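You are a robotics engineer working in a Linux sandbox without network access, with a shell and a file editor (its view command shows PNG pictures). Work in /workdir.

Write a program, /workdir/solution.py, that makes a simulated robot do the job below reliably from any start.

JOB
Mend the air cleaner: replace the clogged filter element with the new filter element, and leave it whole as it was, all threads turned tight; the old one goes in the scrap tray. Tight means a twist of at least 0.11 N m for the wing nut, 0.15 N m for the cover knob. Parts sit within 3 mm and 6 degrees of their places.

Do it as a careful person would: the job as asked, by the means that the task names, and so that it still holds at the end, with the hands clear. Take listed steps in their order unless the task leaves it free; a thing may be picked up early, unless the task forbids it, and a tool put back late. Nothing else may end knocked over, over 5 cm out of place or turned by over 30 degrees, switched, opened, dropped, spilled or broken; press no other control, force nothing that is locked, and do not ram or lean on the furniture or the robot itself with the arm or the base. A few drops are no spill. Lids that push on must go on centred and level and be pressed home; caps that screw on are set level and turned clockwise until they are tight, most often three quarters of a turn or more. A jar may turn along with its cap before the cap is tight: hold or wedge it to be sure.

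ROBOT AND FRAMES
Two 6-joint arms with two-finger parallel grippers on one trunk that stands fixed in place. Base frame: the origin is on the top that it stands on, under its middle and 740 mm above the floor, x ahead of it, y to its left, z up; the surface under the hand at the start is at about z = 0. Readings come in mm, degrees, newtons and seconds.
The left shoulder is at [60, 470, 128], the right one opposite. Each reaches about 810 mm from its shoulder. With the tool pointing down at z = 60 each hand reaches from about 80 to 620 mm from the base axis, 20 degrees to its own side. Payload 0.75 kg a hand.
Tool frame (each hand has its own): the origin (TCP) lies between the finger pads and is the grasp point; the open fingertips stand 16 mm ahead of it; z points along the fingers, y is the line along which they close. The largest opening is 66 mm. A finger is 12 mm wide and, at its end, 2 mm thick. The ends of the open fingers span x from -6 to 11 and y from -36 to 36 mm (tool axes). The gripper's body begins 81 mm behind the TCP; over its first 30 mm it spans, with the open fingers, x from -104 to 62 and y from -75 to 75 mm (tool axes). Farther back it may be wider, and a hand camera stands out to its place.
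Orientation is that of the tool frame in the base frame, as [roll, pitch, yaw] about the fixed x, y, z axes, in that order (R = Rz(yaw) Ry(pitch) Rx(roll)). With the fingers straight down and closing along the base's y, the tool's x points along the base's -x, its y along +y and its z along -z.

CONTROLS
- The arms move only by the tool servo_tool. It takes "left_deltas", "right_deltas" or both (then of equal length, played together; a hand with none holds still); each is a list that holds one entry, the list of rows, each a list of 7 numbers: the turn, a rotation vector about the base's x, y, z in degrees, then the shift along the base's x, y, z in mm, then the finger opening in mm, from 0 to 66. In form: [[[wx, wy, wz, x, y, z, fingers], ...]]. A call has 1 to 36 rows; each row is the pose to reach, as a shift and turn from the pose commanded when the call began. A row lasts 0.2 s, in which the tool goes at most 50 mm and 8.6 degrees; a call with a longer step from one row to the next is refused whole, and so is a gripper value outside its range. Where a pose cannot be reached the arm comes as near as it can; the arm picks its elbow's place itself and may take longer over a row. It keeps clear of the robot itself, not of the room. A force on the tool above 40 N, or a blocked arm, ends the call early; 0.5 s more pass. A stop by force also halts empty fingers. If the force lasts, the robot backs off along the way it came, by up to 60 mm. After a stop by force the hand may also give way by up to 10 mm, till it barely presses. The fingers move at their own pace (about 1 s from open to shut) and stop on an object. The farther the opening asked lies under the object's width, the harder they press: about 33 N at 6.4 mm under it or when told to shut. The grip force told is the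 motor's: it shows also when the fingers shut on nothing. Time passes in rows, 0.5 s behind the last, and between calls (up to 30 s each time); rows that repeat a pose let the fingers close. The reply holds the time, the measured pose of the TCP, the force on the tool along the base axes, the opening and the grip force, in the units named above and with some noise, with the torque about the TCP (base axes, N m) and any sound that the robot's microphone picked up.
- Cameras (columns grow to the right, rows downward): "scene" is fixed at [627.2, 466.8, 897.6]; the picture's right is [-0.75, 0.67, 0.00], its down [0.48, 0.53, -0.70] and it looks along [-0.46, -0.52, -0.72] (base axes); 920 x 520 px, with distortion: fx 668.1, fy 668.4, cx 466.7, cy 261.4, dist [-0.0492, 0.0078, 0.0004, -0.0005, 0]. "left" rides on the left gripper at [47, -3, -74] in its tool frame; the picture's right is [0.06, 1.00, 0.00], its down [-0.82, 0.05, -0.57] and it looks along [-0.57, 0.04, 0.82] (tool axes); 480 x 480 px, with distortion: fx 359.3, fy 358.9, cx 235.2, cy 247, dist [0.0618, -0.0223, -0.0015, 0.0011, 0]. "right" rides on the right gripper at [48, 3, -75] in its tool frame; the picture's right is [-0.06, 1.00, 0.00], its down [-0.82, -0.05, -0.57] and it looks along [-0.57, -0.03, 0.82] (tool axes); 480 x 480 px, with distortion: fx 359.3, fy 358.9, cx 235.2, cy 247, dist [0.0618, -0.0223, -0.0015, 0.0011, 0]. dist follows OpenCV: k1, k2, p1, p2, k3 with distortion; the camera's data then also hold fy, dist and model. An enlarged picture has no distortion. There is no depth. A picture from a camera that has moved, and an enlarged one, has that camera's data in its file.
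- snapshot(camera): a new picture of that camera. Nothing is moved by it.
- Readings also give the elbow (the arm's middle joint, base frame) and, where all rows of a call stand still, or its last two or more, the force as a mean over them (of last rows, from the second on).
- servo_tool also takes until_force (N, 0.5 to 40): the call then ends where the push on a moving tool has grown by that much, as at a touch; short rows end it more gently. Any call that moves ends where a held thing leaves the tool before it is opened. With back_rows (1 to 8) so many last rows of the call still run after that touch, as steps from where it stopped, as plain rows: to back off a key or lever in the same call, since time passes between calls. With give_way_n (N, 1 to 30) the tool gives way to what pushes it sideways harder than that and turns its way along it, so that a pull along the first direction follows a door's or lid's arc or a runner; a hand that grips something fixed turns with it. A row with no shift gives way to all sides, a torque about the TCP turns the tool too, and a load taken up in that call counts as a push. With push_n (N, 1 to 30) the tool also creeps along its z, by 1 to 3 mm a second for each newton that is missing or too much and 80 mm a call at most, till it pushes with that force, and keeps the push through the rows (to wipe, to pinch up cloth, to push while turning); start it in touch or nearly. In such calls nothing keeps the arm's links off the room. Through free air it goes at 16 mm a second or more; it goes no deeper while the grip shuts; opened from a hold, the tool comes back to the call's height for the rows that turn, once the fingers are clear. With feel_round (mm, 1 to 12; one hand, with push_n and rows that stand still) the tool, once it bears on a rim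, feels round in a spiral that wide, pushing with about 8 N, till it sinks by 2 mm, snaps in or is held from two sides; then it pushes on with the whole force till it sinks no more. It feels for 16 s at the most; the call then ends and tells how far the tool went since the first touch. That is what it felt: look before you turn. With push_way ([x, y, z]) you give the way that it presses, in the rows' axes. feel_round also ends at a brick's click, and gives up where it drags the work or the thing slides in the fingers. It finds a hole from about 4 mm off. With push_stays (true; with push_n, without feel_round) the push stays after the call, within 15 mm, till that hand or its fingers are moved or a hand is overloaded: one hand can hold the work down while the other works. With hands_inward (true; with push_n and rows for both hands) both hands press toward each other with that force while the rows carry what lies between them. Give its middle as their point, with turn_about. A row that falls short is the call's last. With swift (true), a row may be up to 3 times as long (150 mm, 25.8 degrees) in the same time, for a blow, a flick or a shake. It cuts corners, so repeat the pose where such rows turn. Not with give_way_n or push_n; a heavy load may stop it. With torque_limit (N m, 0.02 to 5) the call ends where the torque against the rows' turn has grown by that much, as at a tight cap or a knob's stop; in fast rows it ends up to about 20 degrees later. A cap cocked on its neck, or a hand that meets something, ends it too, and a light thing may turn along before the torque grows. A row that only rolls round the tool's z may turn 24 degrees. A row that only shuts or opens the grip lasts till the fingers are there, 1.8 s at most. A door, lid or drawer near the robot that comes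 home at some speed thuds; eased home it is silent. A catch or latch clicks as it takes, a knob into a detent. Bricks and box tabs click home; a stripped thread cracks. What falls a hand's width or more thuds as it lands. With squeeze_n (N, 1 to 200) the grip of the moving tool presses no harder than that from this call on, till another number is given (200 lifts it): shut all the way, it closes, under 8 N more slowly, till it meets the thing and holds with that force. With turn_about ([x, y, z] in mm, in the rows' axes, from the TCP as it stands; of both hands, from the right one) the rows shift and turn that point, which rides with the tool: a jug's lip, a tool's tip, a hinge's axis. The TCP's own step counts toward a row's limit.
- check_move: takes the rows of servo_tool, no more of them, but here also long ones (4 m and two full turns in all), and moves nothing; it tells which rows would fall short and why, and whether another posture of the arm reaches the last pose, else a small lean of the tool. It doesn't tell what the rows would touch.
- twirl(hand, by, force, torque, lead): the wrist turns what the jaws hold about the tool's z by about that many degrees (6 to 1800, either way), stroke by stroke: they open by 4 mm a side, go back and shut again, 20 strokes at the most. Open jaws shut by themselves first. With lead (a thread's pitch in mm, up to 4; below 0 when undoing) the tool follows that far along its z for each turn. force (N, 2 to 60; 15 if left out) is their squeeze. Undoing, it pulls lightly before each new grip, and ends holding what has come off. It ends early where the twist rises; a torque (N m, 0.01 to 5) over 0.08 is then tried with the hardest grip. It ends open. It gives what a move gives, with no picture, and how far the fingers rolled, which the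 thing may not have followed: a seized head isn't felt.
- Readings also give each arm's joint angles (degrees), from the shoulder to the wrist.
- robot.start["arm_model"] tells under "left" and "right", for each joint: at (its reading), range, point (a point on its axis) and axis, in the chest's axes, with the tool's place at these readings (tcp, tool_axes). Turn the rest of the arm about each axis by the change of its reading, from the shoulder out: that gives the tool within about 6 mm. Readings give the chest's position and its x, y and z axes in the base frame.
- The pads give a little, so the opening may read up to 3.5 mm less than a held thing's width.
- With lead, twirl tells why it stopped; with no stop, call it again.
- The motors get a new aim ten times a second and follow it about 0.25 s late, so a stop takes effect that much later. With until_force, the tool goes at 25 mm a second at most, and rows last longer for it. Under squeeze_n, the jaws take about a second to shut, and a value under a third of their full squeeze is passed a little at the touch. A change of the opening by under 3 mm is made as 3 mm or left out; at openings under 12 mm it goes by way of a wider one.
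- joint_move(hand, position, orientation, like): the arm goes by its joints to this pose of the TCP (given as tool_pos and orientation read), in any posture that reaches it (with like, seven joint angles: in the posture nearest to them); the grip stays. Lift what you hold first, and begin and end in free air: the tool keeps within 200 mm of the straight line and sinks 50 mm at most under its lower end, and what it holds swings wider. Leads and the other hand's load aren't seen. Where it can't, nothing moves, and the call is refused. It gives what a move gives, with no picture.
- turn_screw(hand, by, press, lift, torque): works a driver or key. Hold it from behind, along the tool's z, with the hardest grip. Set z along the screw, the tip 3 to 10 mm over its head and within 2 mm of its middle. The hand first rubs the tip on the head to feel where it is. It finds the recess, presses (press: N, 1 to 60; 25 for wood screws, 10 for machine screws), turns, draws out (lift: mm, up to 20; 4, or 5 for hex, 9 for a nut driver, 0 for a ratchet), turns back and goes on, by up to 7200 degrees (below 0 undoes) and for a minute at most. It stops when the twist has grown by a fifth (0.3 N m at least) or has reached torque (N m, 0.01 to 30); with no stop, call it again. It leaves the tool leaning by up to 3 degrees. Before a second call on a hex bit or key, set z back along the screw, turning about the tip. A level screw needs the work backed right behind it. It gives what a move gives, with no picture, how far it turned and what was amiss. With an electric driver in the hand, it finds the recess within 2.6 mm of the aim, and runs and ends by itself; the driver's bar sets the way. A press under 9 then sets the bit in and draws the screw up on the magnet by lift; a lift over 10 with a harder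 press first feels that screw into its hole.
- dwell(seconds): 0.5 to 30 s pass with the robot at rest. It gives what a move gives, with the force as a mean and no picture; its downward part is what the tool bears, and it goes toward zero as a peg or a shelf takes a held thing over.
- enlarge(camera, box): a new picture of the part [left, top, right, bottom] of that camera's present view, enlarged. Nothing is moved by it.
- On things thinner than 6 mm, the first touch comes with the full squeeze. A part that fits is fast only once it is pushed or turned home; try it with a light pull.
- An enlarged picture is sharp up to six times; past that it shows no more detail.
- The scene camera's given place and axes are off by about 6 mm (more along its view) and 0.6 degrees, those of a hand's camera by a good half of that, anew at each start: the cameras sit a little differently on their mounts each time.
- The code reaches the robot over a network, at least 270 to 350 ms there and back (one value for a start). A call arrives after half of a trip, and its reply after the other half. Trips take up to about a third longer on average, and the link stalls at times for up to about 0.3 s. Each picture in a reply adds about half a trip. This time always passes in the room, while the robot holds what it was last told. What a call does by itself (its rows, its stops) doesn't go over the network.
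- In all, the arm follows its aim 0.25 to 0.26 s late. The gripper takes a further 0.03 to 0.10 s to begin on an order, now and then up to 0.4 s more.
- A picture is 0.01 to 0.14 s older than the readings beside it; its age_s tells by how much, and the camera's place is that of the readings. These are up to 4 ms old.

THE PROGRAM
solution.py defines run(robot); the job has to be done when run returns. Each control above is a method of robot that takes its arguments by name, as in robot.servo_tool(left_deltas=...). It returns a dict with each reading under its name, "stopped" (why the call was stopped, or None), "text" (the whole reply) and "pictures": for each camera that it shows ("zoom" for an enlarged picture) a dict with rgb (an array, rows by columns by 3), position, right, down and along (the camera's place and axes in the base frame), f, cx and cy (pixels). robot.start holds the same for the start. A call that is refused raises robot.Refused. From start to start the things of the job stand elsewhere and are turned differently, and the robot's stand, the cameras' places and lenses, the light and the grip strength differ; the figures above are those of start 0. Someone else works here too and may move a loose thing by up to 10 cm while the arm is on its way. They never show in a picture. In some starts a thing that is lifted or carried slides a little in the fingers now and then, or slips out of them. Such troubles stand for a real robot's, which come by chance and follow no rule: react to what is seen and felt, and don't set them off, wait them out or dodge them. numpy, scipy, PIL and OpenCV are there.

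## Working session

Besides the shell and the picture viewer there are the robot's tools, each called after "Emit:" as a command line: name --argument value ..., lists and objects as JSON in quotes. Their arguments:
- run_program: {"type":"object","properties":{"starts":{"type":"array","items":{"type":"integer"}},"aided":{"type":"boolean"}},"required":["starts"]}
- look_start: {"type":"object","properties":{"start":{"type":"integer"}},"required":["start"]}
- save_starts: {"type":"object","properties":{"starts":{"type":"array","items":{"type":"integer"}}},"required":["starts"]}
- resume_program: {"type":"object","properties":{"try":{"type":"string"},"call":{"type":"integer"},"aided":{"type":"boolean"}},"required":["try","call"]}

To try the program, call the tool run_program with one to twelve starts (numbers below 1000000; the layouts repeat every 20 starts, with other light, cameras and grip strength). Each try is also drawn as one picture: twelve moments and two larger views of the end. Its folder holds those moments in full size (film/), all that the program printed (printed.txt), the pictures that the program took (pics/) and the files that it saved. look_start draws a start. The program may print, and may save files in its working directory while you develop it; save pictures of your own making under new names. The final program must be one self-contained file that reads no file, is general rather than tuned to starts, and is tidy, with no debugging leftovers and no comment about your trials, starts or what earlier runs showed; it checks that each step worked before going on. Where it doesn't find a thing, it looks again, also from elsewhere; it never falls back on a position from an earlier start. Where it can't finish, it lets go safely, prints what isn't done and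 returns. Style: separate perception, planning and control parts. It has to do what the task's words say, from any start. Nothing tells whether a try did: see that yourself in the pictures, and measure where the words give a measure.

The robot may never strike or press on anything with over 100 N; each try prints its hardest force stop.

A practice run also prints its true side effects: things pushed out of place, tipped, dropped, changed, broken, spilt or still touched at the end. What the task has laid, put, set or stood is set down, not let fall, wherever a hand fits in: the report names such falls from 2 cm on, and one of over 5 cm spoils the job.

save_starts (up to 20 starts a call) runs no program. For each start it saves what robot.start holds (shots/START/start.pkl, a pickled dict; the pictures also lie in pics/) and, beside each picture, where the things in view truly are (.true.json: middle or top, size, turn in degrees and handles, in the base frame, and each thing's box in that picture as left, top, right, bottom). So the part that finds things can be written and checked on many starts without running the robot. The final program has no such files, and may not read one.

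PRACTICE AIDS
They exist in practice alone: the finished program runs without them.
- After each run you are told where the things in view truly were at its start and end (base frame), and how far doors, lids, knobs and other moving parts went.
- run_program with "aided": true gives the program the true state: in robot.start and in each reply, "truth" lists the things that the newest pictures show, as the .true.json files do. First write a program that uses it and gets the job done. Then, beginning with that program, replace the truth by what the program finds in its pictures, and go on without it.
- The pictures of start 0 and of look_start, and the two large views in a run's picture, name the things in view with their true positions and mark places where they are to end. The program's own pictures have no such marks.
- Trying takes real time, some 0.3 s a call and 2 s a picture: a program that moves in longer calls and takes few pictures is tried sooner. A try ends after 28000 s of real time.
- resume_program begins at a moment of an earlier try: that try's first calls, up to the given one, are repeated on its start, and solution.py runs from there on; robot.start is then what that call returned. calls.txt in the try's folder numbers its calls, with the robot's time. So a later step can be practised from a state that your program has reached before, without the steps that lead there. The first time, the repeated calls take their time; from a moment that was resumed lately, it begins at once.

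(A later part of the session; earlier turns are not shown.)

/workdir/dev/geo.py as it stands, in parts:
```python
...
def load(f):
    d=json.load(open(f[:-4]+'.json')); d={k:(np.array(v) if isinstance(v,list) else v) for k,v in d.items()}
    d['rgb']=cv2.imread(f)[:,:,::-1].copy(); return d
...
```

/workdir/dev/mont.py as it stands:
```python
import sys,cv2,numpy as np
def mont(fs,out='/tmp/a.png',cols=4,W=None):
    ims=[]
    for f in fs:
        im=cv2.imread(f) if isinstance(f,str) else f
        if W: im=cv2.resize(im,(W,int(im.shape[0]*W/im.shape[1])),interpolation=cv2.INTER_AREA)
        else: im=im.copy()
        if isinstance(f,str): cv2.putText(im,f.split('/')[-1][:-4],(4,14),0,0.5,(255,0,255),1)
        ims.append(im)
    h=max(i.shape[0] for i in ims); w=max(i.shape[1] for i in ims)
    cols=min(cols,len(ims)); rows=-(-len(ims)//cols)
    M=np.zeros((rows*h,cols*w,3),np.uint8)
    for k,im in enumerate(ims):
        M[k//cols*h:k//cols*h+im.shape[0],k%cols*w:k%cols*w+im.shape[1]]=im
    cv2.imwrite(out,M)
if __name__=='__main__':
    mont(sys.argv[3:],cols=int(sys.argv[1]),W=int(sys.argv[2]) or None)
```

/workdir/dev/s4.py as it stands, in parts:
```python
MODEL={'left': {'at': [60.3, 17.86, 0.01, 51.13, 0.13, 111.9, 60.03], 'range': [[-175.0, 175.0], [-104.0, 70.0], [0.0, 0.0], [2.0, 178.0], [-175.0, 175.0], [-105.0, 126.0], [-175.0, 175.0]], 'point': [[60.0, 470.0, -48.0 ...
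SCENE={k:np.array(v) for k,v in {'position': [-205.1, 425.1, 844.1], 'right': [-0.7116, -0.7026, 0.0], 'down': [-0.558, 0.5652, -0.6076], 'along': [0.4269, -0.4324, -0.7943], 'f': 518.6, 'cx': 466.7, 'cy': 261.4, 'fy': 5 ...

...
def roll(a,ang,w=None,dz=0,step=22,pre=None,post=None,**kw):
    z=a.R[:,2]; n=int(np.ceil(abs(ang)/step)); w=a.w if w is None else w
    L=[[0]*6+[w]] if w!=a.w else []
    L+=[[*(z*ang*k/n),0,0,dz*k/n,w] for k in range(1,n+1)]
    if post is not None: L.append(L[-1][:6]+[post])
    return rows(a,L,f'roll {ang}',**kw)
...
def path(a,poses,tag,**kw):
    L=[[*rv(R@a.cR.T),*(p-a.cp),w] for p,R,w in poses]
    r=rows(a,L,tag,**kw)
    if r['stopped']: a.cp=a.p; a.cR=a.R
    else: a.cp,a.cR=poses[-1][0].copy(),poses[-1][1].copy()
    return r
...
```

View /tmp/a.png

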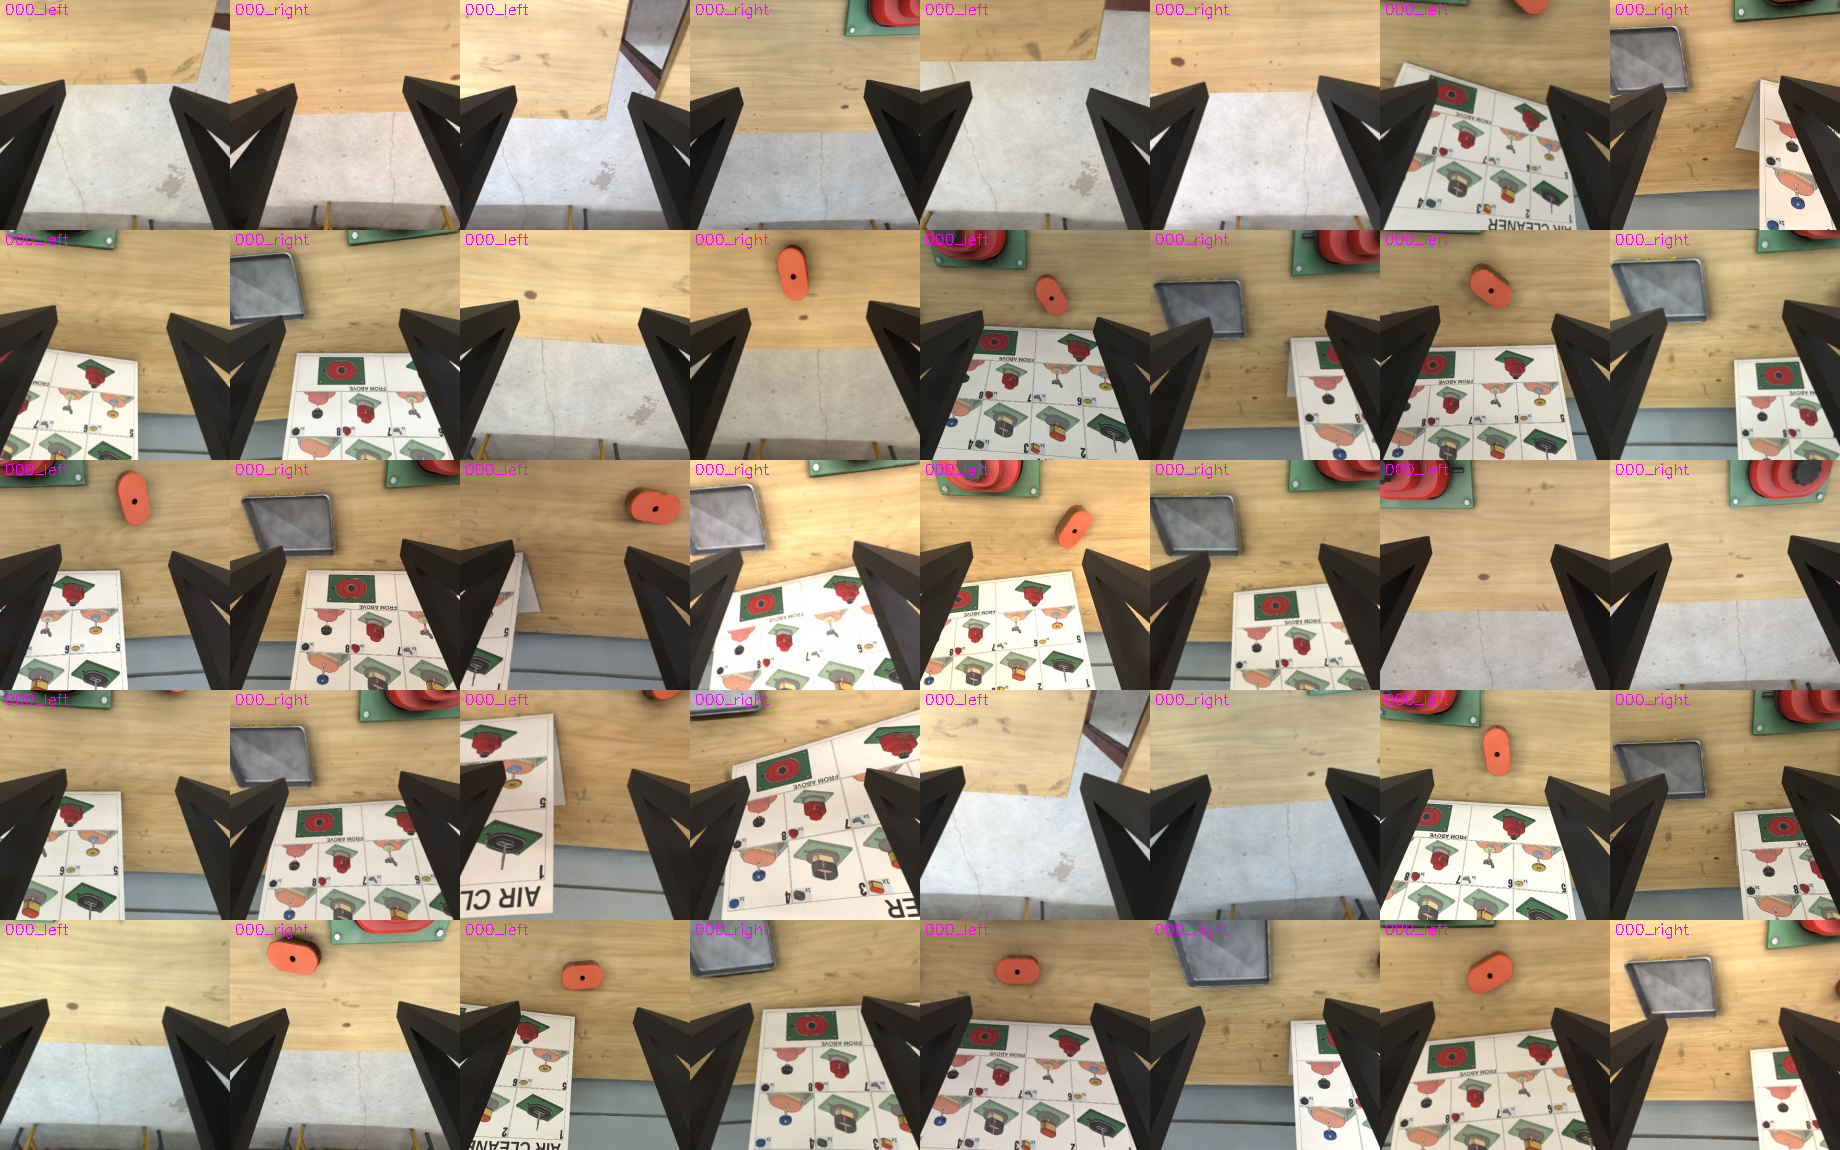

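```bash
mkdir -p /workdir/src; cd /workdir; cat > src/a_head.py <<'E'
"""Replace the clogged filter element of an air cleaner with a two-armed robot.

Lengths are in mm and angles in degrees. Poses are 4 x 4 matrices.
"""
from collections import namedtuple

import cv2
import numpy as np
from scipy.optimize import least_squares
from scipy.spatial.transform import Rotation


class Trouble(Exception):
    """A step could not be done."""


# ======================================================================
# Geometry
# ======================================================================

def turn(vector):
    """Rotation matrix of a rotation vector."""
    return cv2.Rodrigues(np.radians(np.asarray(vector, float)))[0]


def turn_vector(matrix):
    return Rotation.from_matrix(matrix).as_rotvec(degrees=True)


def pose(position=(0, 0, 0), axes=None):
    result = np.eye(4)
    result[:3, 3] = position
    if axes is not None:
        result[:3, :3] = axes
    return result


def upright(position, yaw=0.0):
    """Pose of a thing that stands level, with its long side along the yaw."""
    return pose(position, turn([0, 0, yaw]))


def downward(position, heading):
    """Tool pose with the fingers straight down and the camera looking along the heading."""
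    return pose(position, turn([0, 0, heading]) @ np.diag([-1.0, 1.0, -1.0]))


def inverse(a):
    return pose(-a[:3, 3] @ a[:3, :3], a[:3, :3].T)


def carried(a, points):
    return np.asarray(points, float) @ a[:3, :3].T + a[:3, 3]


def nudged(a, step):
    """The pose shifted by step[:3] and turned about its own origin by step[3:]."""
    step = np.asarray(step, float)
    axes = turn(step[3:]) @ a[:3, :3] if len(step) > 3 else a[:3, :3]
    return pose(a[:3, 3] + step[:3], axes)


def gap(a, b):
    """The step that takes pose a to pose b."""
    return np.r_[b[:3, 3] - a[:3, 3], turn_vector(b[:3, :3] @ a[:3, :3].T)]


def yaw_of(a):
    return np.degrees(np.arctan2(a[1, 0], a[0, 0]))


def heading_of(tool):
    return np.degrees(np.arctan2(-tool[1, 0], -tool[0, 0]))


def tilt_of(a):
    return np.degrees(np.arccos(min(1.0, abs(a[2, 2]))))


def wrapped(angle, period=360.0):
    return (angle + period / 2) % period - period / 2


def along(heading):
    return np.array([np.cos(np.radians(heading)), np.sin(np.radians(heading)), 0.0])


def norm(vector):
    return float(np.linalg.norm(vector))
E
cat > src/b_shapes.py <<'E'


# ======================================================================
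# Shapes of the things: convex pieces, listed from the bottom up, with the
# origin under the middle and x along the long side
# ======================================================================

Piece = namedtuple("Piece", "colour points")


def oval(length, width, z, centre=(0, 0)):
    """Level outline with half-round ends; a circle if length and width are equal."""
    angles = np.radians(np.r_[np.linspace(-90, 90, 17), np.linspace(90, 270, 17)])
    ends = np.repeat([1, -1], 17) * (length - width) / 2
    return np.c_[centre[0] + ends + width / 2 * np.cos(angles),
                 centre[1] + width / 2 * np.sin(angles), np.full(34, float(z))]


def oblong(length, width, z):
    return np.array([[i * length / 2, j * width / 2, z] for i, j in ((1, 1), (-1, 1), (-1, -1), (1, -1))], float)


def block(colour, length, width, low, high, bevel=0.0, outline=oval, **where):
    """A prism whose top and bottom edges are bevelled."""
    levels = ((low, bevel), (low + bevel, 0), (high - bevel, 0), (high, bevel))
    return Piece(colour, np.vstack([outline(length - 2 * cut, width - 2 * cut, z, **where) for z, cut in levels]))


def placed(shape, where):
    return [Piece(piece.colour, carried(where, piece.points)) for piece in shape]
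E
cat > src/c_vision.py <<'E'


# ======================================================================
# Perception: pictures, colours and outline fits
# ======================================================================

WOOD = np.array([200.0, 170.0, 122.0])


def ramp(value, zero, one):
    return np.clip((value - zero) / (one - zero), 0, 1)


def likeness(rgb, colour):
    """How much white-balanced pixels look like one of the named colours, from 0 to 1."""
    red, green, blue = np.moveaxis(np.maximum(rgb, 0) + 4.0, -1, 0)
    warm, cool = np.log(red / green), np.log(blue / green)
    if colour == "green":
        return ramp(warm, 0.0, -0.14) * ramp(cool, 0.15, 0.0)
    if colour == "red":
        return ramp(warm, 0.42, 0.62) * ramp(cool + 0.1 * warm, -0.34, -0.2)
    if colour == "orange":
        return ramp(warm, 0.38, 0.55) * ramp(cool, -0.12, -0.26) * ramp(red, 70, 110)
    if colour == "brown":
        return ramp(warm, 0.08, 0.18) * ramp(cool, -0.27, -0.17) * ramp(red, 200, 160)
    if colour == "yellow":
        return ramp(cool, -0.5, -0.75) * ramp(warm, 0.5, 0.35)
    if colour == "blue":
        return ramp(cool, 0.2, 0.4)
    if colour == "grey":
        return ramp(cool, -0.24, -0.12) * ramp(cool, 0.35, 0.25) * ramp(np.abs(warm), 0.2, 0.1)
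    if colour == "black":
        return ramp(red, 125, 85) * ramp(warm, 0.6, 0.4) * ramp(warm, -0.25, -0.12)
    raise ValueError(colour)


class View:
    """A picture without lens distortion, balanced on the colour of the bench."""

    def __init__(self, picture, gains=None):
        self.focal = np.array([picture["f"], picture.get("fy", picture["f"])], float)
        self.centre = np.array([picture["cx"], picture["cy"]], float)
        axes = np.array([picture["right"], picture["down"], picture["along"]], float).T
        self.told = pose(picture["position"], Rotation.from_matrix(axes).as_matrix())
        rgb = np.asarray(picture["rgb"], np.float32)
        self.size = np.array(rgb.shape[1::-1])
        self.outside = np.zeros(rgb.shape[:2], bool)
        if np.any(picture.get("dist", 0)):
            lens = np.array([[self.focal[0], 0, self.centre[0]], [0, self.focal[1], self.centre[1]], [0, 0, 1]])
            x, y = cv2.initUndistortRectifyMap(lens, np.array(picture["dist"], float), None, lens,
                                               tuple(self.size), cv2.CV_32FC1)
            rgb = cv2.remap(rgb, x, y, cv2.INTER_CUBIC, borderMode=cv2.BORDER_REPLICATE)
            self.outside = (x < 0) | (y < 0) | (x > self.size[0] - 1) | (y > self.size[1] - 1)
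        self.gains = self._balance(rgb, gains)
        self.rgb = rgb * self.gains.astype(np.float32)

    @staticmethod
    def _balance(rgb, earlier):
        pixels = np.maximum(rgb[::3, ::3].reshape(-1, 3), 1)
        warm, cool = np.log(pixels[:, 0] / pixels[:, 1]), np.log(pixels[:, 2] / pixels[:, 1])
        wood = (warm > 0.03) & (warm < 0.32) & (cool < -0.17) & (cool > -0.55) & (pixels[:, 1] > 80)
        if wood.mean() < 0.08:
            return np.ones(3) if earlier is None else earlier
        return WOOD / np.median(pixels[wood], axis=0)

    def pixels(self, points):
        """Where points given in the camera's axes show."""
        return points[:, :2] / np.maximum(points[:, 2:], 1.0) * self.focal + self.centre

    def on_level(self, camera, pixels, z):
        """The points at height z that the pixels show."""
        pixels = np.atleast_2d(pixels)
        rays = np.c_[(pixels - self.centre) / self.focal, np.ones(len(pixels))] @ camera[:3, :3].T
        return camera[:3, 3] + rays * ((z - camera[2, 3]) / np.minimum(rays[:, 2], -1e-3))[:, None]

    def paint(self, pieces, margin=0):
        """Picture of the number of the piece that each pixel shows, with -1 for none."""
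        canvas = np.full(self.outside.shape, -1, np.int16)
        for number, piece in enumerate(pieces):
            corners = np.clip(self.pixels(piece.points), -2000, 2000)
            hull = cv2.convexHull(np.round(corners * 8).astype(np.int32))
            cv2.fillConvexPoly(canvas, hull, number, shift=3)
            if margin:
                cv2.polylines(canvas, [hull], True, number, 2 * margin, shift=3)
        return canvas


Edges = namedtuple("Edges", "piece start end share normal pixel")
Fit = namedtuple("Fit", "values support error count")


def visible_edges(view, pieces, fitted, hidden):
    """Points along the outlines of the fitted pieces where two colours should meet."""
    canvas = view.paint(pieces)
    canvas[hidden | view.outside] = len(pieces)
    canvas = np.pad(canvas, 1, constant_values=len(pieces))
    colours = np.array([piece.colour or "" for piece in pieces] + ["hidden", "bench"])
    found = []
    for number in fitted:
        corners = view.pixels(pieces[number].points)
        start = cv2.convexHull(corners.astype(np.float32), returnPoints=False)[:, 0]
        end = np.roll(start, -1)
        sides = corners[end] - corners[start]
        lengths = np.maximum(np.linalg.norm(sides, axis=1), 1e-6)
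        marks = np.r_[0, np.cumsum(lengths)]
        spots = np.arange(0, marks[-1], np.clip(marks[-1] / 120, 2, 6))
        side = np.searchsorted(marks, spots, side="right") - 1
        share = (spots - marks[side]) / lengths[side]
        normal = sides[side][:, ::-1] * [1, -1] / lengths[side][:, None]
        pixel = corners[start[side]] + sides[side] * share[:, None]
        keep = np.ones(len(spots), bool)
        for offset in (-3, -1.5, 1.5, 3.5):
            x, y = np.clip(np.round(pixel + normal * offset).astype(int) + 1, 0, view.size + 1).T
            shown = canvas[y, x]
            same = colours[shown] == pieces[number].colour
            keep &= same if offset < 0 else ~same & (shown < number)
        found.append([column[keep] for column in
                      (np.full(len(spots), number), start[side], end[side], share, normal, pixel)])
    return Edges(*(np.concatenate(column) for column in zip(*found)))


def edge_offsets(view, pieces, edges, reach):
    """How far along its normal each edge point truly lies; NaN where no such edge shows."""
    steps = np.arange(-reach - 4, reach + 4.01, 0.5)
    lines = edges.pixel[:, None] + edges.normal[:, None] * steps[:, None]
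    sideways = (edges.normal[:, ::-1] * [1, -1])[:, None]
    profile = np.mean([cv2.remap(view.rgb, (lines + k * sideways).astype(np.float32), None, cv2.INTER_LINEAR,
                                 borderMode=cv2.BORDER_REPLICATE) for k in (-1, 0, 1)], axis=0)
    inside = np.zeros(profile.shape[:2])
    for number in np.unique(edges.piece):
        rows = edges.piece == number
        inside[rows] = likeness(profile[rows], pieces[number].colour)
    total = np.cumsum(inside, axis=1)
    middle = np.arange(8, len(steps) - 8)
    contrast = (total[:, middle - 1] - total[:, middle - 7] - total[:, middle + 6] + total[:, middle]) / 6
    best = np.argmax(contrast - 0.25 * (steps[middle] / reach) ** 2, axis=1)
    rows = np.arange(len(best))
    window = profile[rows[:, None], middle[best][:, None] + np.arange(-5, 6)]
    change = window[:, 0] - window[:, -1]
    share = np.einsum("nkc,nc->nk", window - window[:, -1:], change) / (np.sum(change ** 2, axis=1)[:, None] + 1)
    offset = steps[middle[best]] + (np.clip(share, 0, 1).sum(axis=1) - 5.5) / 2
    return np.where(contrast[rows, best] > 0.4, offset, np.nan)


def fit_outlines(view, scene, spread, reaches, hidden=None, start=None):
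    """Find the values for which the pieces scene(values), in the camera's axes, match the picture.

    spread is the expected size of each value and reaches are the search widths of the rounds in
    pixels. Pieces without a colour only hide what lies behind them.
    """
    spread = np.asarray(spread, float)
    values = np.zeros(len(spread)) if start is None else np.array(start, float)
    hidden = np.zeros_like(view.outside) if hidden is None else hidden
    result = Fit(values, 0.0, np.inf, 0)
    for reach in reaches:
        pieces = scene(values)
        edges = visible_edges(view, pieces, [k for k, piece in enumerate(pieces) if piece.colour], hidden)
        if len(edges.piece) < 12:
            return Fit(values, 0.0, np.inf, 0)
        offsets = edge_offsets(view, pieces, edges, reach)
        seen = np.isfinite(offsets)
        if seen.sum() < 10:
            return Fit(values, 0.0, np.inf, 0)
        first = np.cumsum([0] + [len(piece.points) for piece in pieces])[edges.piece]

        def outward(trial):
            corners = view.pixels(np.vstack([piece.points for piece in scene(trial)]))
            share = edges.share[:, None]
            pixel = corners[first + edges.start] * (1 - share) + corners[first + edges.end] * share
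            return np.sum((pixel - edges.pixel) * edges.normal, axis=1)[seen]

        slopes = np.array([outward(values + 0.05 * step) / 0.05 for step in np.eye(len(values))]).T
        step, misses = np.zeros(len(values)), offsets[seen]
        for scale in np.geomspace(reach, 0.25 + reach / 8, 6):
            weights = 1 / (1 + (misses / scale) ** 2) ** 2
            normal = slopes.T * weights @ slopes + np.diag(spread ** -2)
            step = np.linalg.solve(normal, slopes.T * weights @ offsets[seen] - values / spread ** 2)
            misses = offsets[seen] - slopes @ step
        values = values + step
        close = np.abs(misses) < 1.5
        result = Fit(values, close.sum() / len(seen), float(np.median(np.abs(misses))), int(close.sum()))
    return result
E
cat > dev/dv.py <<'E'
"""dev helpers on top of src"""
import sys,glob,json,pickle,os
sys.path.insert(0,'/workdir/dev')
for f in sorted(glob.glob('/workdir/src/[a-y]_*.py')): exec(compile(open(f).read(),f,'exec'),globals())
np.set_printoptions(precision=2, suppress=True, linewidth=200)
from mont import mont
def pic(f):
    d=json.load(open(f[:-4]+'.json')); d['rgb']=cv2.imread(f)[:,:,::-1].copy(); return d
def overlay(view,pieces,hidden=None,S=2,reach=3,box=None):
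    im=cv2.resize(np.clip(view.rgb,0,255).astype(np.uint8)[:,:,::-1].copy(),None,fx=S,fy=S,interpolation=cv2.INTER_CUBIC)
    hidden=np.zeros_like(view.outside) if hidden is None else hidden
    e=visible_edges(view,pieces,[k for k,p in enumerate(pieces) if p.colour],hidden)
    if len(e.piece):
        o=edge_offsets(view,pieces,e,reach)
        for p,n,d in zip(e.pixel,e.normal,o):
            q=lambda x: tuple(np.round(((x+.5)*S-.5)*8).astype(int))
            if np.isfinite(d): cv2.line(im,q(p),q(p+n*d*4),(0,255,255),1,cv2.LINE_AA,3)
            cv2.circle(im,q(p),8,(255,0,255) if np.isfinite(d) else (255,255,0),-1,cv2.LINE_AA,3)
    if box is not None: im=im[box[1]*S:box[3]*S,box[0]*S:box[2]*S]
    return im
def bundle(items,make,p0,sp,spv,rounds=(6,3,2,2),verbose=True):
    """items: list of (view,ctx,hidden); make(p,ctx,v)->pieces. Shared p, per-view v."""
    p0=np.array(p0,float); p=p0.copy(); sp=np.array(sp,float); spv=np.array(spv,float); V=[np.zeros(len(spv)) for _ in items]; n=len(p)
    for reach in rounds:
        H=np.diag(sp**-2.); g=-(p-p0)/sp**2; st=[]
        for k,(view,ctx,hid) in enumerate(items):
            hid=np.zeros_like(view.outside) if hid is None else hid
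            f=fit_outlines(view,lambda v:make(p,ctx,v),spv,(20,12,8,4,reach) if reach==rounds[0] else (reach,),hid,V[k]); V[k]=f.values; st.append(f)
            if f.count<20: continue
            P=make(p,ctx,V[k]); e=visible_edges(view,P,[k for k,x in enumerate(P) if x.colour],hid); o=edge_offsets(view,P,e,reach); s=np.isfinite(o)
            first=np.cumsum([0]+[len(x.points) for x in P])[e.piece]
            def out(x):
                c=view.pixels(np.vstack([q.points for q in make(x[:n],ctx,x[n:])])); sh=e.share[:,None]
                return np.sum((c[first+e.start]*(1-sh)+c[first+e.end]*sh-e.pixel)*e.normal,1)[s]
            x=np.r_[p,V[k]]; J=np.array([out(x+.02*d)/.02 for d in np.eye(len(x))]).T; w=1/(1+(o[s]/(reach/3))**2)**2
            A=J.T*w@J; b=J.T*w@o[s]; A[n:,n:]+=np.diag(spv**-2.); b[n:]-=V[k]/spv**2
            Ai=np.linalg.inv(A[n:,n:]); H+=A[:n,:n]-A[:n,n:]@Ai@A[n:,:n]; g+=b[:n]-A[:n,n:]@Ai@b[n:]
        p=p+np.linalg.solve(H,g)
        if verbose: print('p',p,'err %.3f sup %.2f'%(np.median([f.error for f in st]),np.median([f.support for f in st])))
    if verbose: print('sd',np.sqrt(np.diag(np.linalg.inv(H))))
    return p,V,st
E
cat > dev/t_fing.py <<'E'
from dv import *
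def toolpose(r,side): return pose(r[side+'_tool_pos'],Rotation.from_euler('xyz',r[side+'_orientation'],degrees=True).as_matrix())
items=[]
for i in range(20):
    s=pickle.load(open(f'shots/{i}/start.pkl','rb'))
    for side in('left','right'):
        v=View(s['pictures'][side]); M=inverse(toolpose(s,side))@v.told
        items.append((v,(M,s[side+'_width']),None))
        if i<3: print(i,side,M[:3,3],turn_vector(M[:3,:3]),v.focal,v.centre)
def fingers(p,w):
    xp,xm,yi,yo,zt,bxp,bxm,byi,byo=p
    P=np.array([[x,y,zt] for x in(xp,xm) for y in (yi,yo)]+[[x,y,-24] for x in(bxp,bxm) for y in(byi,byo)])+[0,w/2,0]
    return [Piece('black',P),Piece('black',P*[1,-1,1])]
def make(p,ctx,v): return placed(fingers(p,ctx[1]),inverse(nudged(ctx[0],v)))
if __name__=='__main__':
    p0=[6,-6,0,2,16,16,-16,3,20]
    mont([overlay(v,make(p0,c,np.zeros(6)),S=1) for v,c,_ in items[:8]],cols=4)
E
cd /workdir; python3 dev/t_fing.py
```

```text
0 left [ 46.54  -2.13 -74.05] [-27.99 -26.38  83.63] [359.3 358.9] [235.2 247. ]
0 right [ 48.04   2.49 -75.09] [-26.75 -28.52  90.2 ] [359.3 358.9] [235.2 247. ]
1 left [ 47.29  -3.17 -75.01] [-28.15 -26.38  83.54] [359.3 358.9] [235.2 247. ]
1 right [ 48.32   3.13 -74.89] [-26.89 -28.5   90.15] [359.3 358.9] [235.2 247. ]
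2 left [ 47.85  -3.63 -74.93] [-28.09 -26.41  83.69] [359.3 358.9] [235.2 247. ]
2 right [ 48.18   3.34 -74.71] [-26.85 -28.48  90.25] [359.3 358.9] [235.2 247. ]Traceback (most recent call last):
  File "/workdir/dev/t_fing.py", line 17, in <module>
    mont([overlay(v,make(p0,c,np.zeros(6)),S=1) for v,c,_ in items[:8]],cols=4)
          ~~~~~~~^^^^^^^^^^^^^^^^^^^^^^^^^^^^^^
  File "/workdir/dev/dv.py", line 12, in overlay
    e=visible_edges(view,pieces,[k for k,p in enumerate(pieces) if p.colour],hidden)
  File "/workdir/src/c_vision.py", line 108, in visible_edges
    share = (spots - marks[side]) / lengths[side]
                                    ~~~~~~~^^^^^^
IndexError: index 6 is out of bounds for axis 0 with size 6
```

View /tmp/a.png

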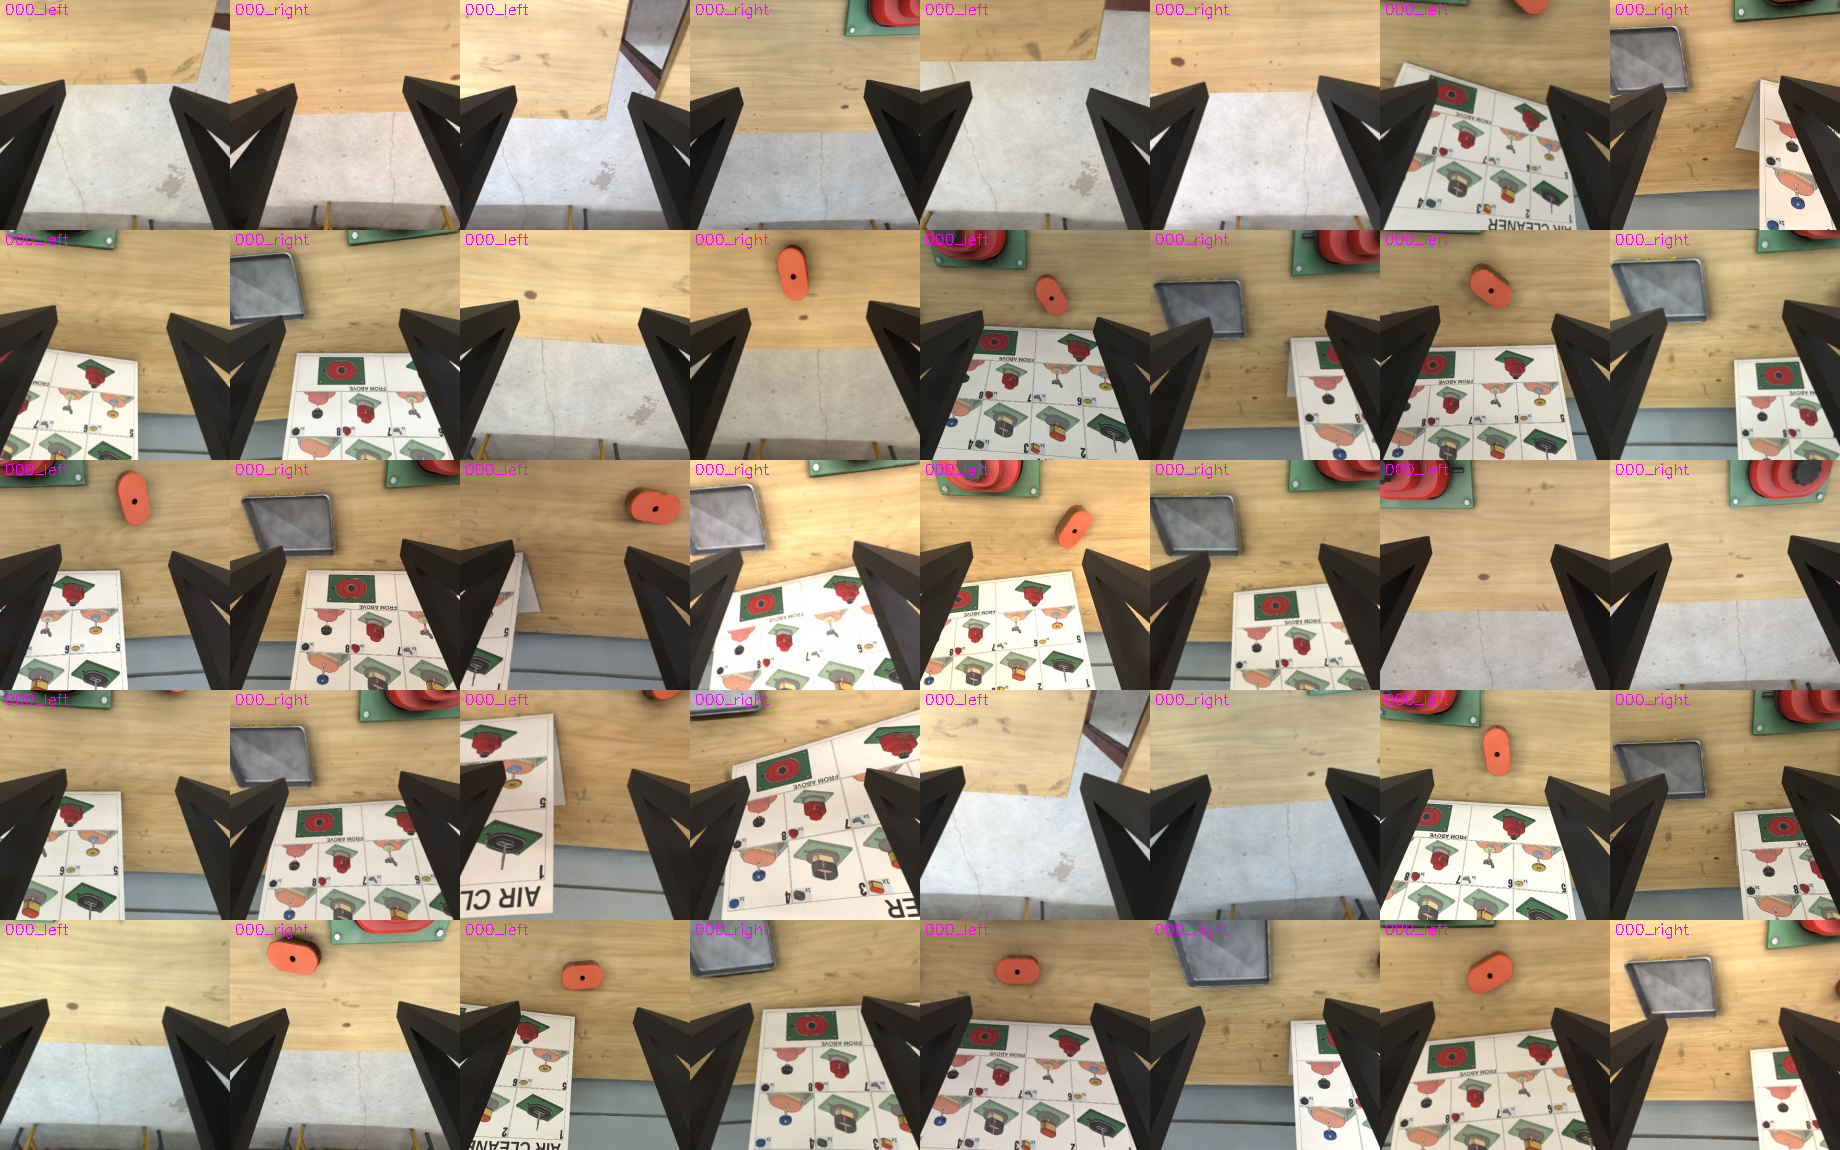

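```bash
cd /workdir; sed -i 's/spots = np.arange(0, marks\[-1\], np.clip(marks\[-1\] \/ 120, 2, 6))/spots = np.arange(0, marks[-1] - 0.01, np.clip(marks[-1] \/ 120, 2, 6))/' src/c_vision.py; rm /tmp/a.png; python3 dev/t_fing.py >/dev/null; python3 - <<'E'
import sys; sys.path.insert(0,'/workdir/dev')
from dv import *
L=pickle.load(open('/workdir/runs/004_start4/log.pkl','rb'))
def toolpose(r,side): return pose(r[side+'_tool_pos'],Rotation.from_euler('xyz',r[side+'_orientation'],degrees=True).as_matrix())
for tag,r in L:
    if 'time' in r: last=r
    elif 'left' in r['pictures']:
        M=inverse(toolpose(last,'left'))@View(r['pictures']['left']).told; print(tag,M[:3,3],turn_vector(M[:3,:3]),last['left_width'])
E
```

```text
snap  [ 48.5   -2.88 -75.29] [-28.05 -26.29  83.67] 66.0
snap  [ 48.54  -2.65 -75.11] [-28.   -26.36  83.65] 66.0
snap  [ 48.49  -2.51 -75.01] [-27.98 -26.33  83.59] 66.0
snap  [ 48.66  -2.19 -74.99] [-28.05 -26.4   83.56] 66.0
snap  [ 49.16  -3.04 -74.77] [-27.99 -26.1   83.25] 66.0
snap  [ 48.37  -3.42 -75.19] [-27.98 -26.43  83.55] 66.0
snap  [ 48.22  -1.84 -75.19] [-28.04 -26.33  83.63] 66.0
snap  [ 47.75  -2.13 -75.19] [-28.14 -26.33  83.64] 66.0
snap  [ 48.43  -2.95 -74.81] [-28.1  -26.23  83.54] 66.0
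snap  [ 48.82  -2.06 -75.  ] [-27.96 -26.34  83.52] 66.0
snap  [ 48.63  -2.71 -74.95] [-27.96 -26.32  83.63] 40.0
snap  [ 48.73  -2.85 -75.26] [-27.93 -26.37  83.56] 20.0
snap  [ 48.53  -2.78 -75.25] [-27.95 -26.33  83.58] 0.0
snap  [ 48.6   -2.68 -75.14] [-27.99 -26.4   83.55] 65.9
```

View /tmp/a.png

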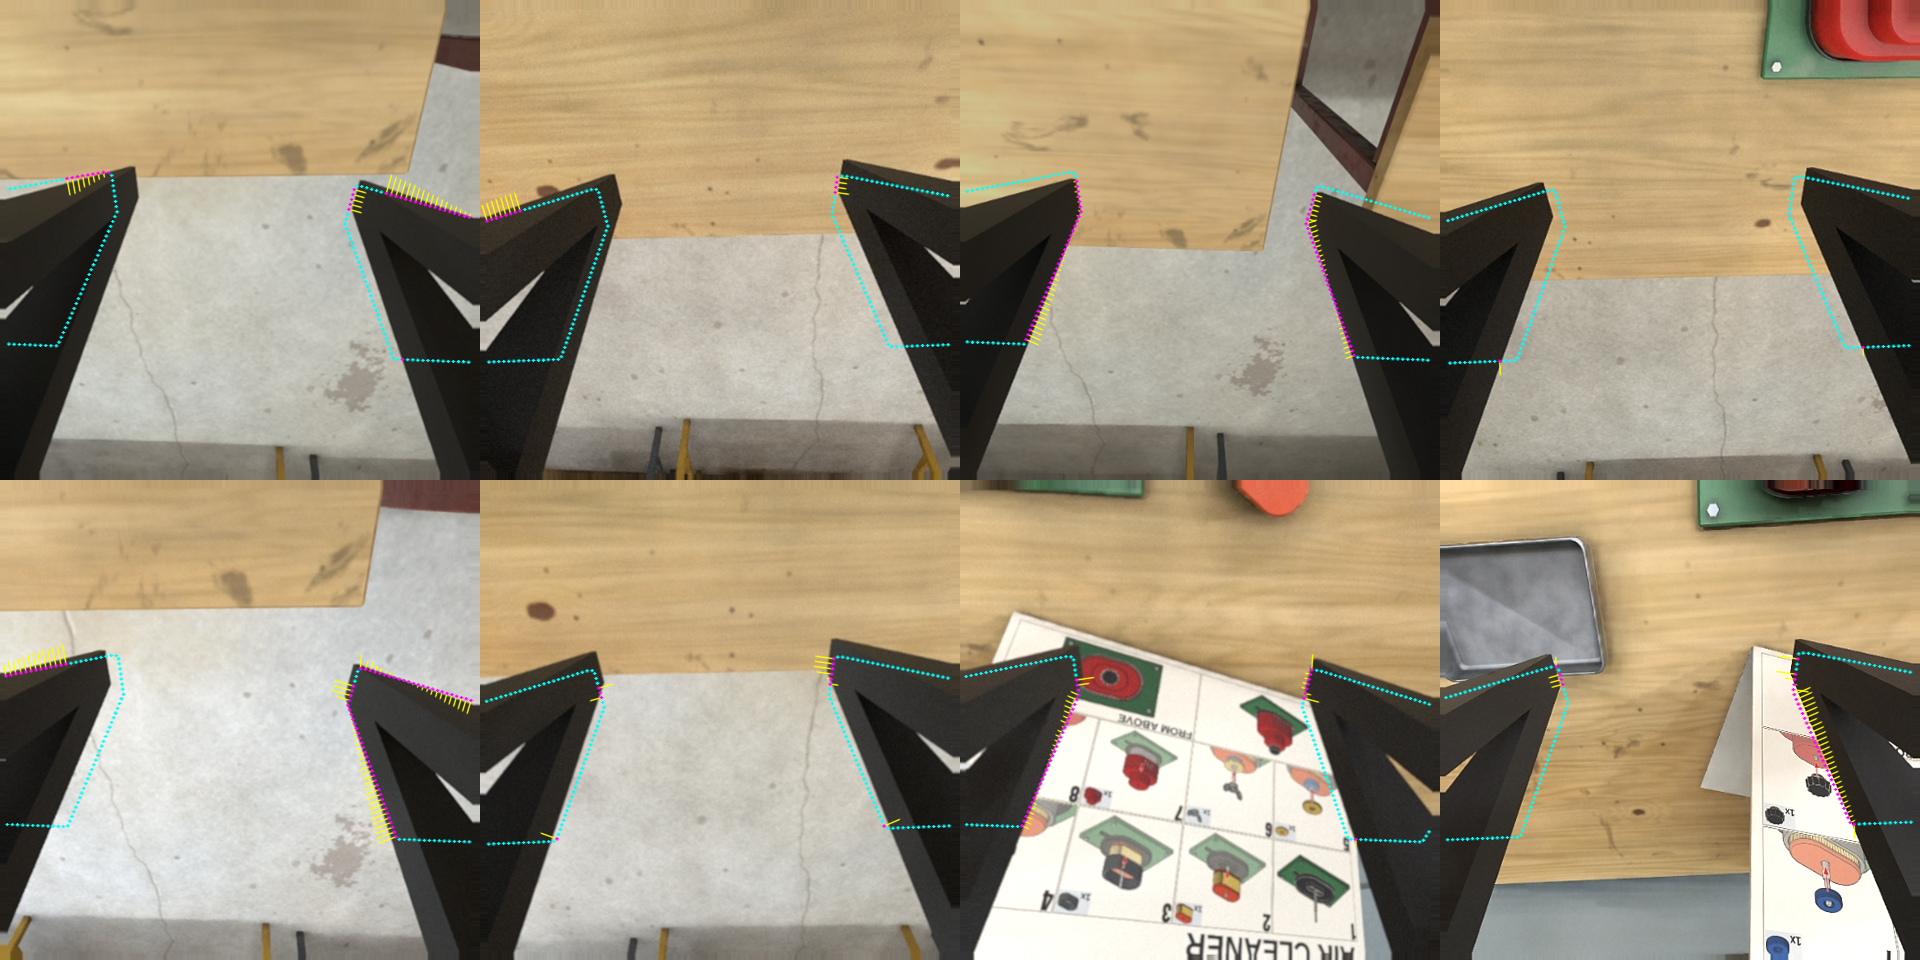

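```bash
cd /workdir; cat > dev/t_fing.py <<'E'
from dv import *
def toolpose(r,side): return pose(r[side+'_tool_pos'],Rotation.from_euler('xyz',r[side+'_orientation'],degrees=True).as_matrix())
items=[]
for i in range(20):
    s=pickle.load(open(f'shots/{i}/start.pkl','rb'))
    for side in('left','right'):
        v=View(s['pictures'][side]); M=inverse(toolpose(s,side))@v.told
        items.append((v,(M,s[side+'_width']),None))
def fingers(p,w):
    xp,xm,yi,yo,zt,bxp,bxm,byi,byo=p
    P=np.array([[x,y,zt] for x in(xp,xm) for y in (yi,yo)]+[[x,y,-54] for x in(bxp,bxm) for y in(byi,byo)])+[0,w/2,0]
    return [Piece('black',P),Piece('black',P*[1,-1,1])]
def make(p,ctx,v): return placed(fingers(p,ctx[1]),inverse(nudged(ctx[0],v)))
p0=[6,-6,0,2,16,22,-24,4.5,33]
p,V,st=bundle(items,make,p0,[2,2,.01,2,2,8,8,2,8],[.7,.7,.7,.1,.1,.1],rounds=(8,6,4,3,2,2,2))
V=np.array(V); print('mean',V.mean(0),'sd',V.std(0)); print(V[::2].mean(0),V[1::2].mean(0)); print(np.c_[V,[s.error for s in st],[s.support for s in st]][:10])
mont([overlay(v,make(p,c,x),S=1) for (v,c,_),x in zip(items[:8],V)],cols=4)
M=pose([48.6,-2.7,-75.15],turn([-27.98,-26.35,83.58]))
for f,w in (('088',40),('090',20),('093',0),('095',65.9),('006',66),('010',66)):
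    v=View(pic(f'runs/004_start4/pics/{f}_left.png')); r=fit_outlines(v,lambda x:make(p,(M,w),x),[.7,.7,.7,.1,.1,.1],(20,12,6,3,2)); print(w,r)
E
python3 dev/t_fing.py
```

```text
p [  8.96  -1.54  -0.     1.71  15.69  23.69 -21.71   4.45  29.28] err 0.910 sup 0.70
p [  8.83  -1.25  -0.     1.86  16.31  23.47 -22.64   4.95  30.16] err 0.121 sup 0.59
p [  8.75  -1.25  -0.     1.73  16.4   23.68 -22.7    4.96  29.33] err 0.156 sup 0.96
p [  8.73  -1.24  -0.     1.74  16.41  23.78 -22.48   4.85  28.95] err 0.141 sup 0.96
p [  8.74  -1.23  -0.     1.68  16.4   24.02 -21.8    4.5   28.07] err 0.149 sup 0.96
p [  8.74  -1.23  -0.     1.67  16.39  24.14 -21.44   4.31  27.66] err 0.154 sup 0.96
p [  8.74  -1.22  -0.     1.68  16.39  24.17 -21.23   4.2   27.57] err 0.163 sup 0.97
sd [0.12 0.12 0.01 0.16 0.13 0.48 0.54 0.27 1.63]
mean [-0.02 -0.37  0.01  0.02 -0.   -0.01] sd [2.37 2.22 2.26 0.1  0.08 0.09]
[ 0.33 -0.02 -0.1   0.03 -0.   -0.03] [-0.38 -0.72  0.11  0.01  0.    0.01]
[[ 4.77 -3.95 -7.35  0.1  -0.14  0.01  0.34  1.  ]
 [ 2.43 -3.17 -0.4   0.07  0.04  0.09  0.05  0.63]
 [ 3.57 -0.04  1.4   0.03  0.18  0.06  0.17  0.94]
 [-4.09 -0.31  0.71  0.01  0.02 -0.    0.19  0.63]
 [ 0.48  2.27  2.41 -0.08  0.05 -0.04  0.07  1.  ]
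 [-0.48 -0.18 -3.74 -0.04 -0.13 -0.06  0.12  0.99]
 [ 0.69 -0.9  -2.44  0.02 -0.03 -0.03  0.09  0.99]
 [-0.38  0.8  -0.84 -0.16 -0.07  0.05  0.25  0.97]
 [-0.34 -0.43 -2.29  0.08 -0.06 -0.1   0.21  0.93]
 [-1.15  1.31  0.86  0.11  0.04 -0.11  0.12  0.92]]
40 Fit(values=array([-2.28,  0.23, -0.42, -0.02, -0.03, -0.02]), support=np.float64(0.6234567901234568), error=0.6639655702419659, count=101)
20 Fit(values=array([-2.43,  0.21, -0.83, -0.02, -0.02,  0.01]), support=np.float64(0.48), error=0.6874457193261194, count=84)
0 Fit(values=array([-2.29,  0.16, -0.92, -0.01, -0.03,  0.  ]), support=np.float64(0.30434782608695654), error=1.055779140436219, count=56)
65.9 Fit(values=array([-1.27,  0.28, -2.37,  0.02, -0.06,  0.03]), support=np.float64(0.8082191780821918), error=0.14949540414926282, count=118)
66 Fit(values=array([-1.29,  0.27, -2.36,  0.02, -0.06,  0.02]), support=np.float64(0.7945205479452054), error=0.148853586687429, count=116)
66 Fit(values=array([-1.3 ,  0.28, -2.36,  0.03, -0.05,  0.02]), support=np.float64(0.8367346938775511), error=0.13778332992715997, count=123)
```

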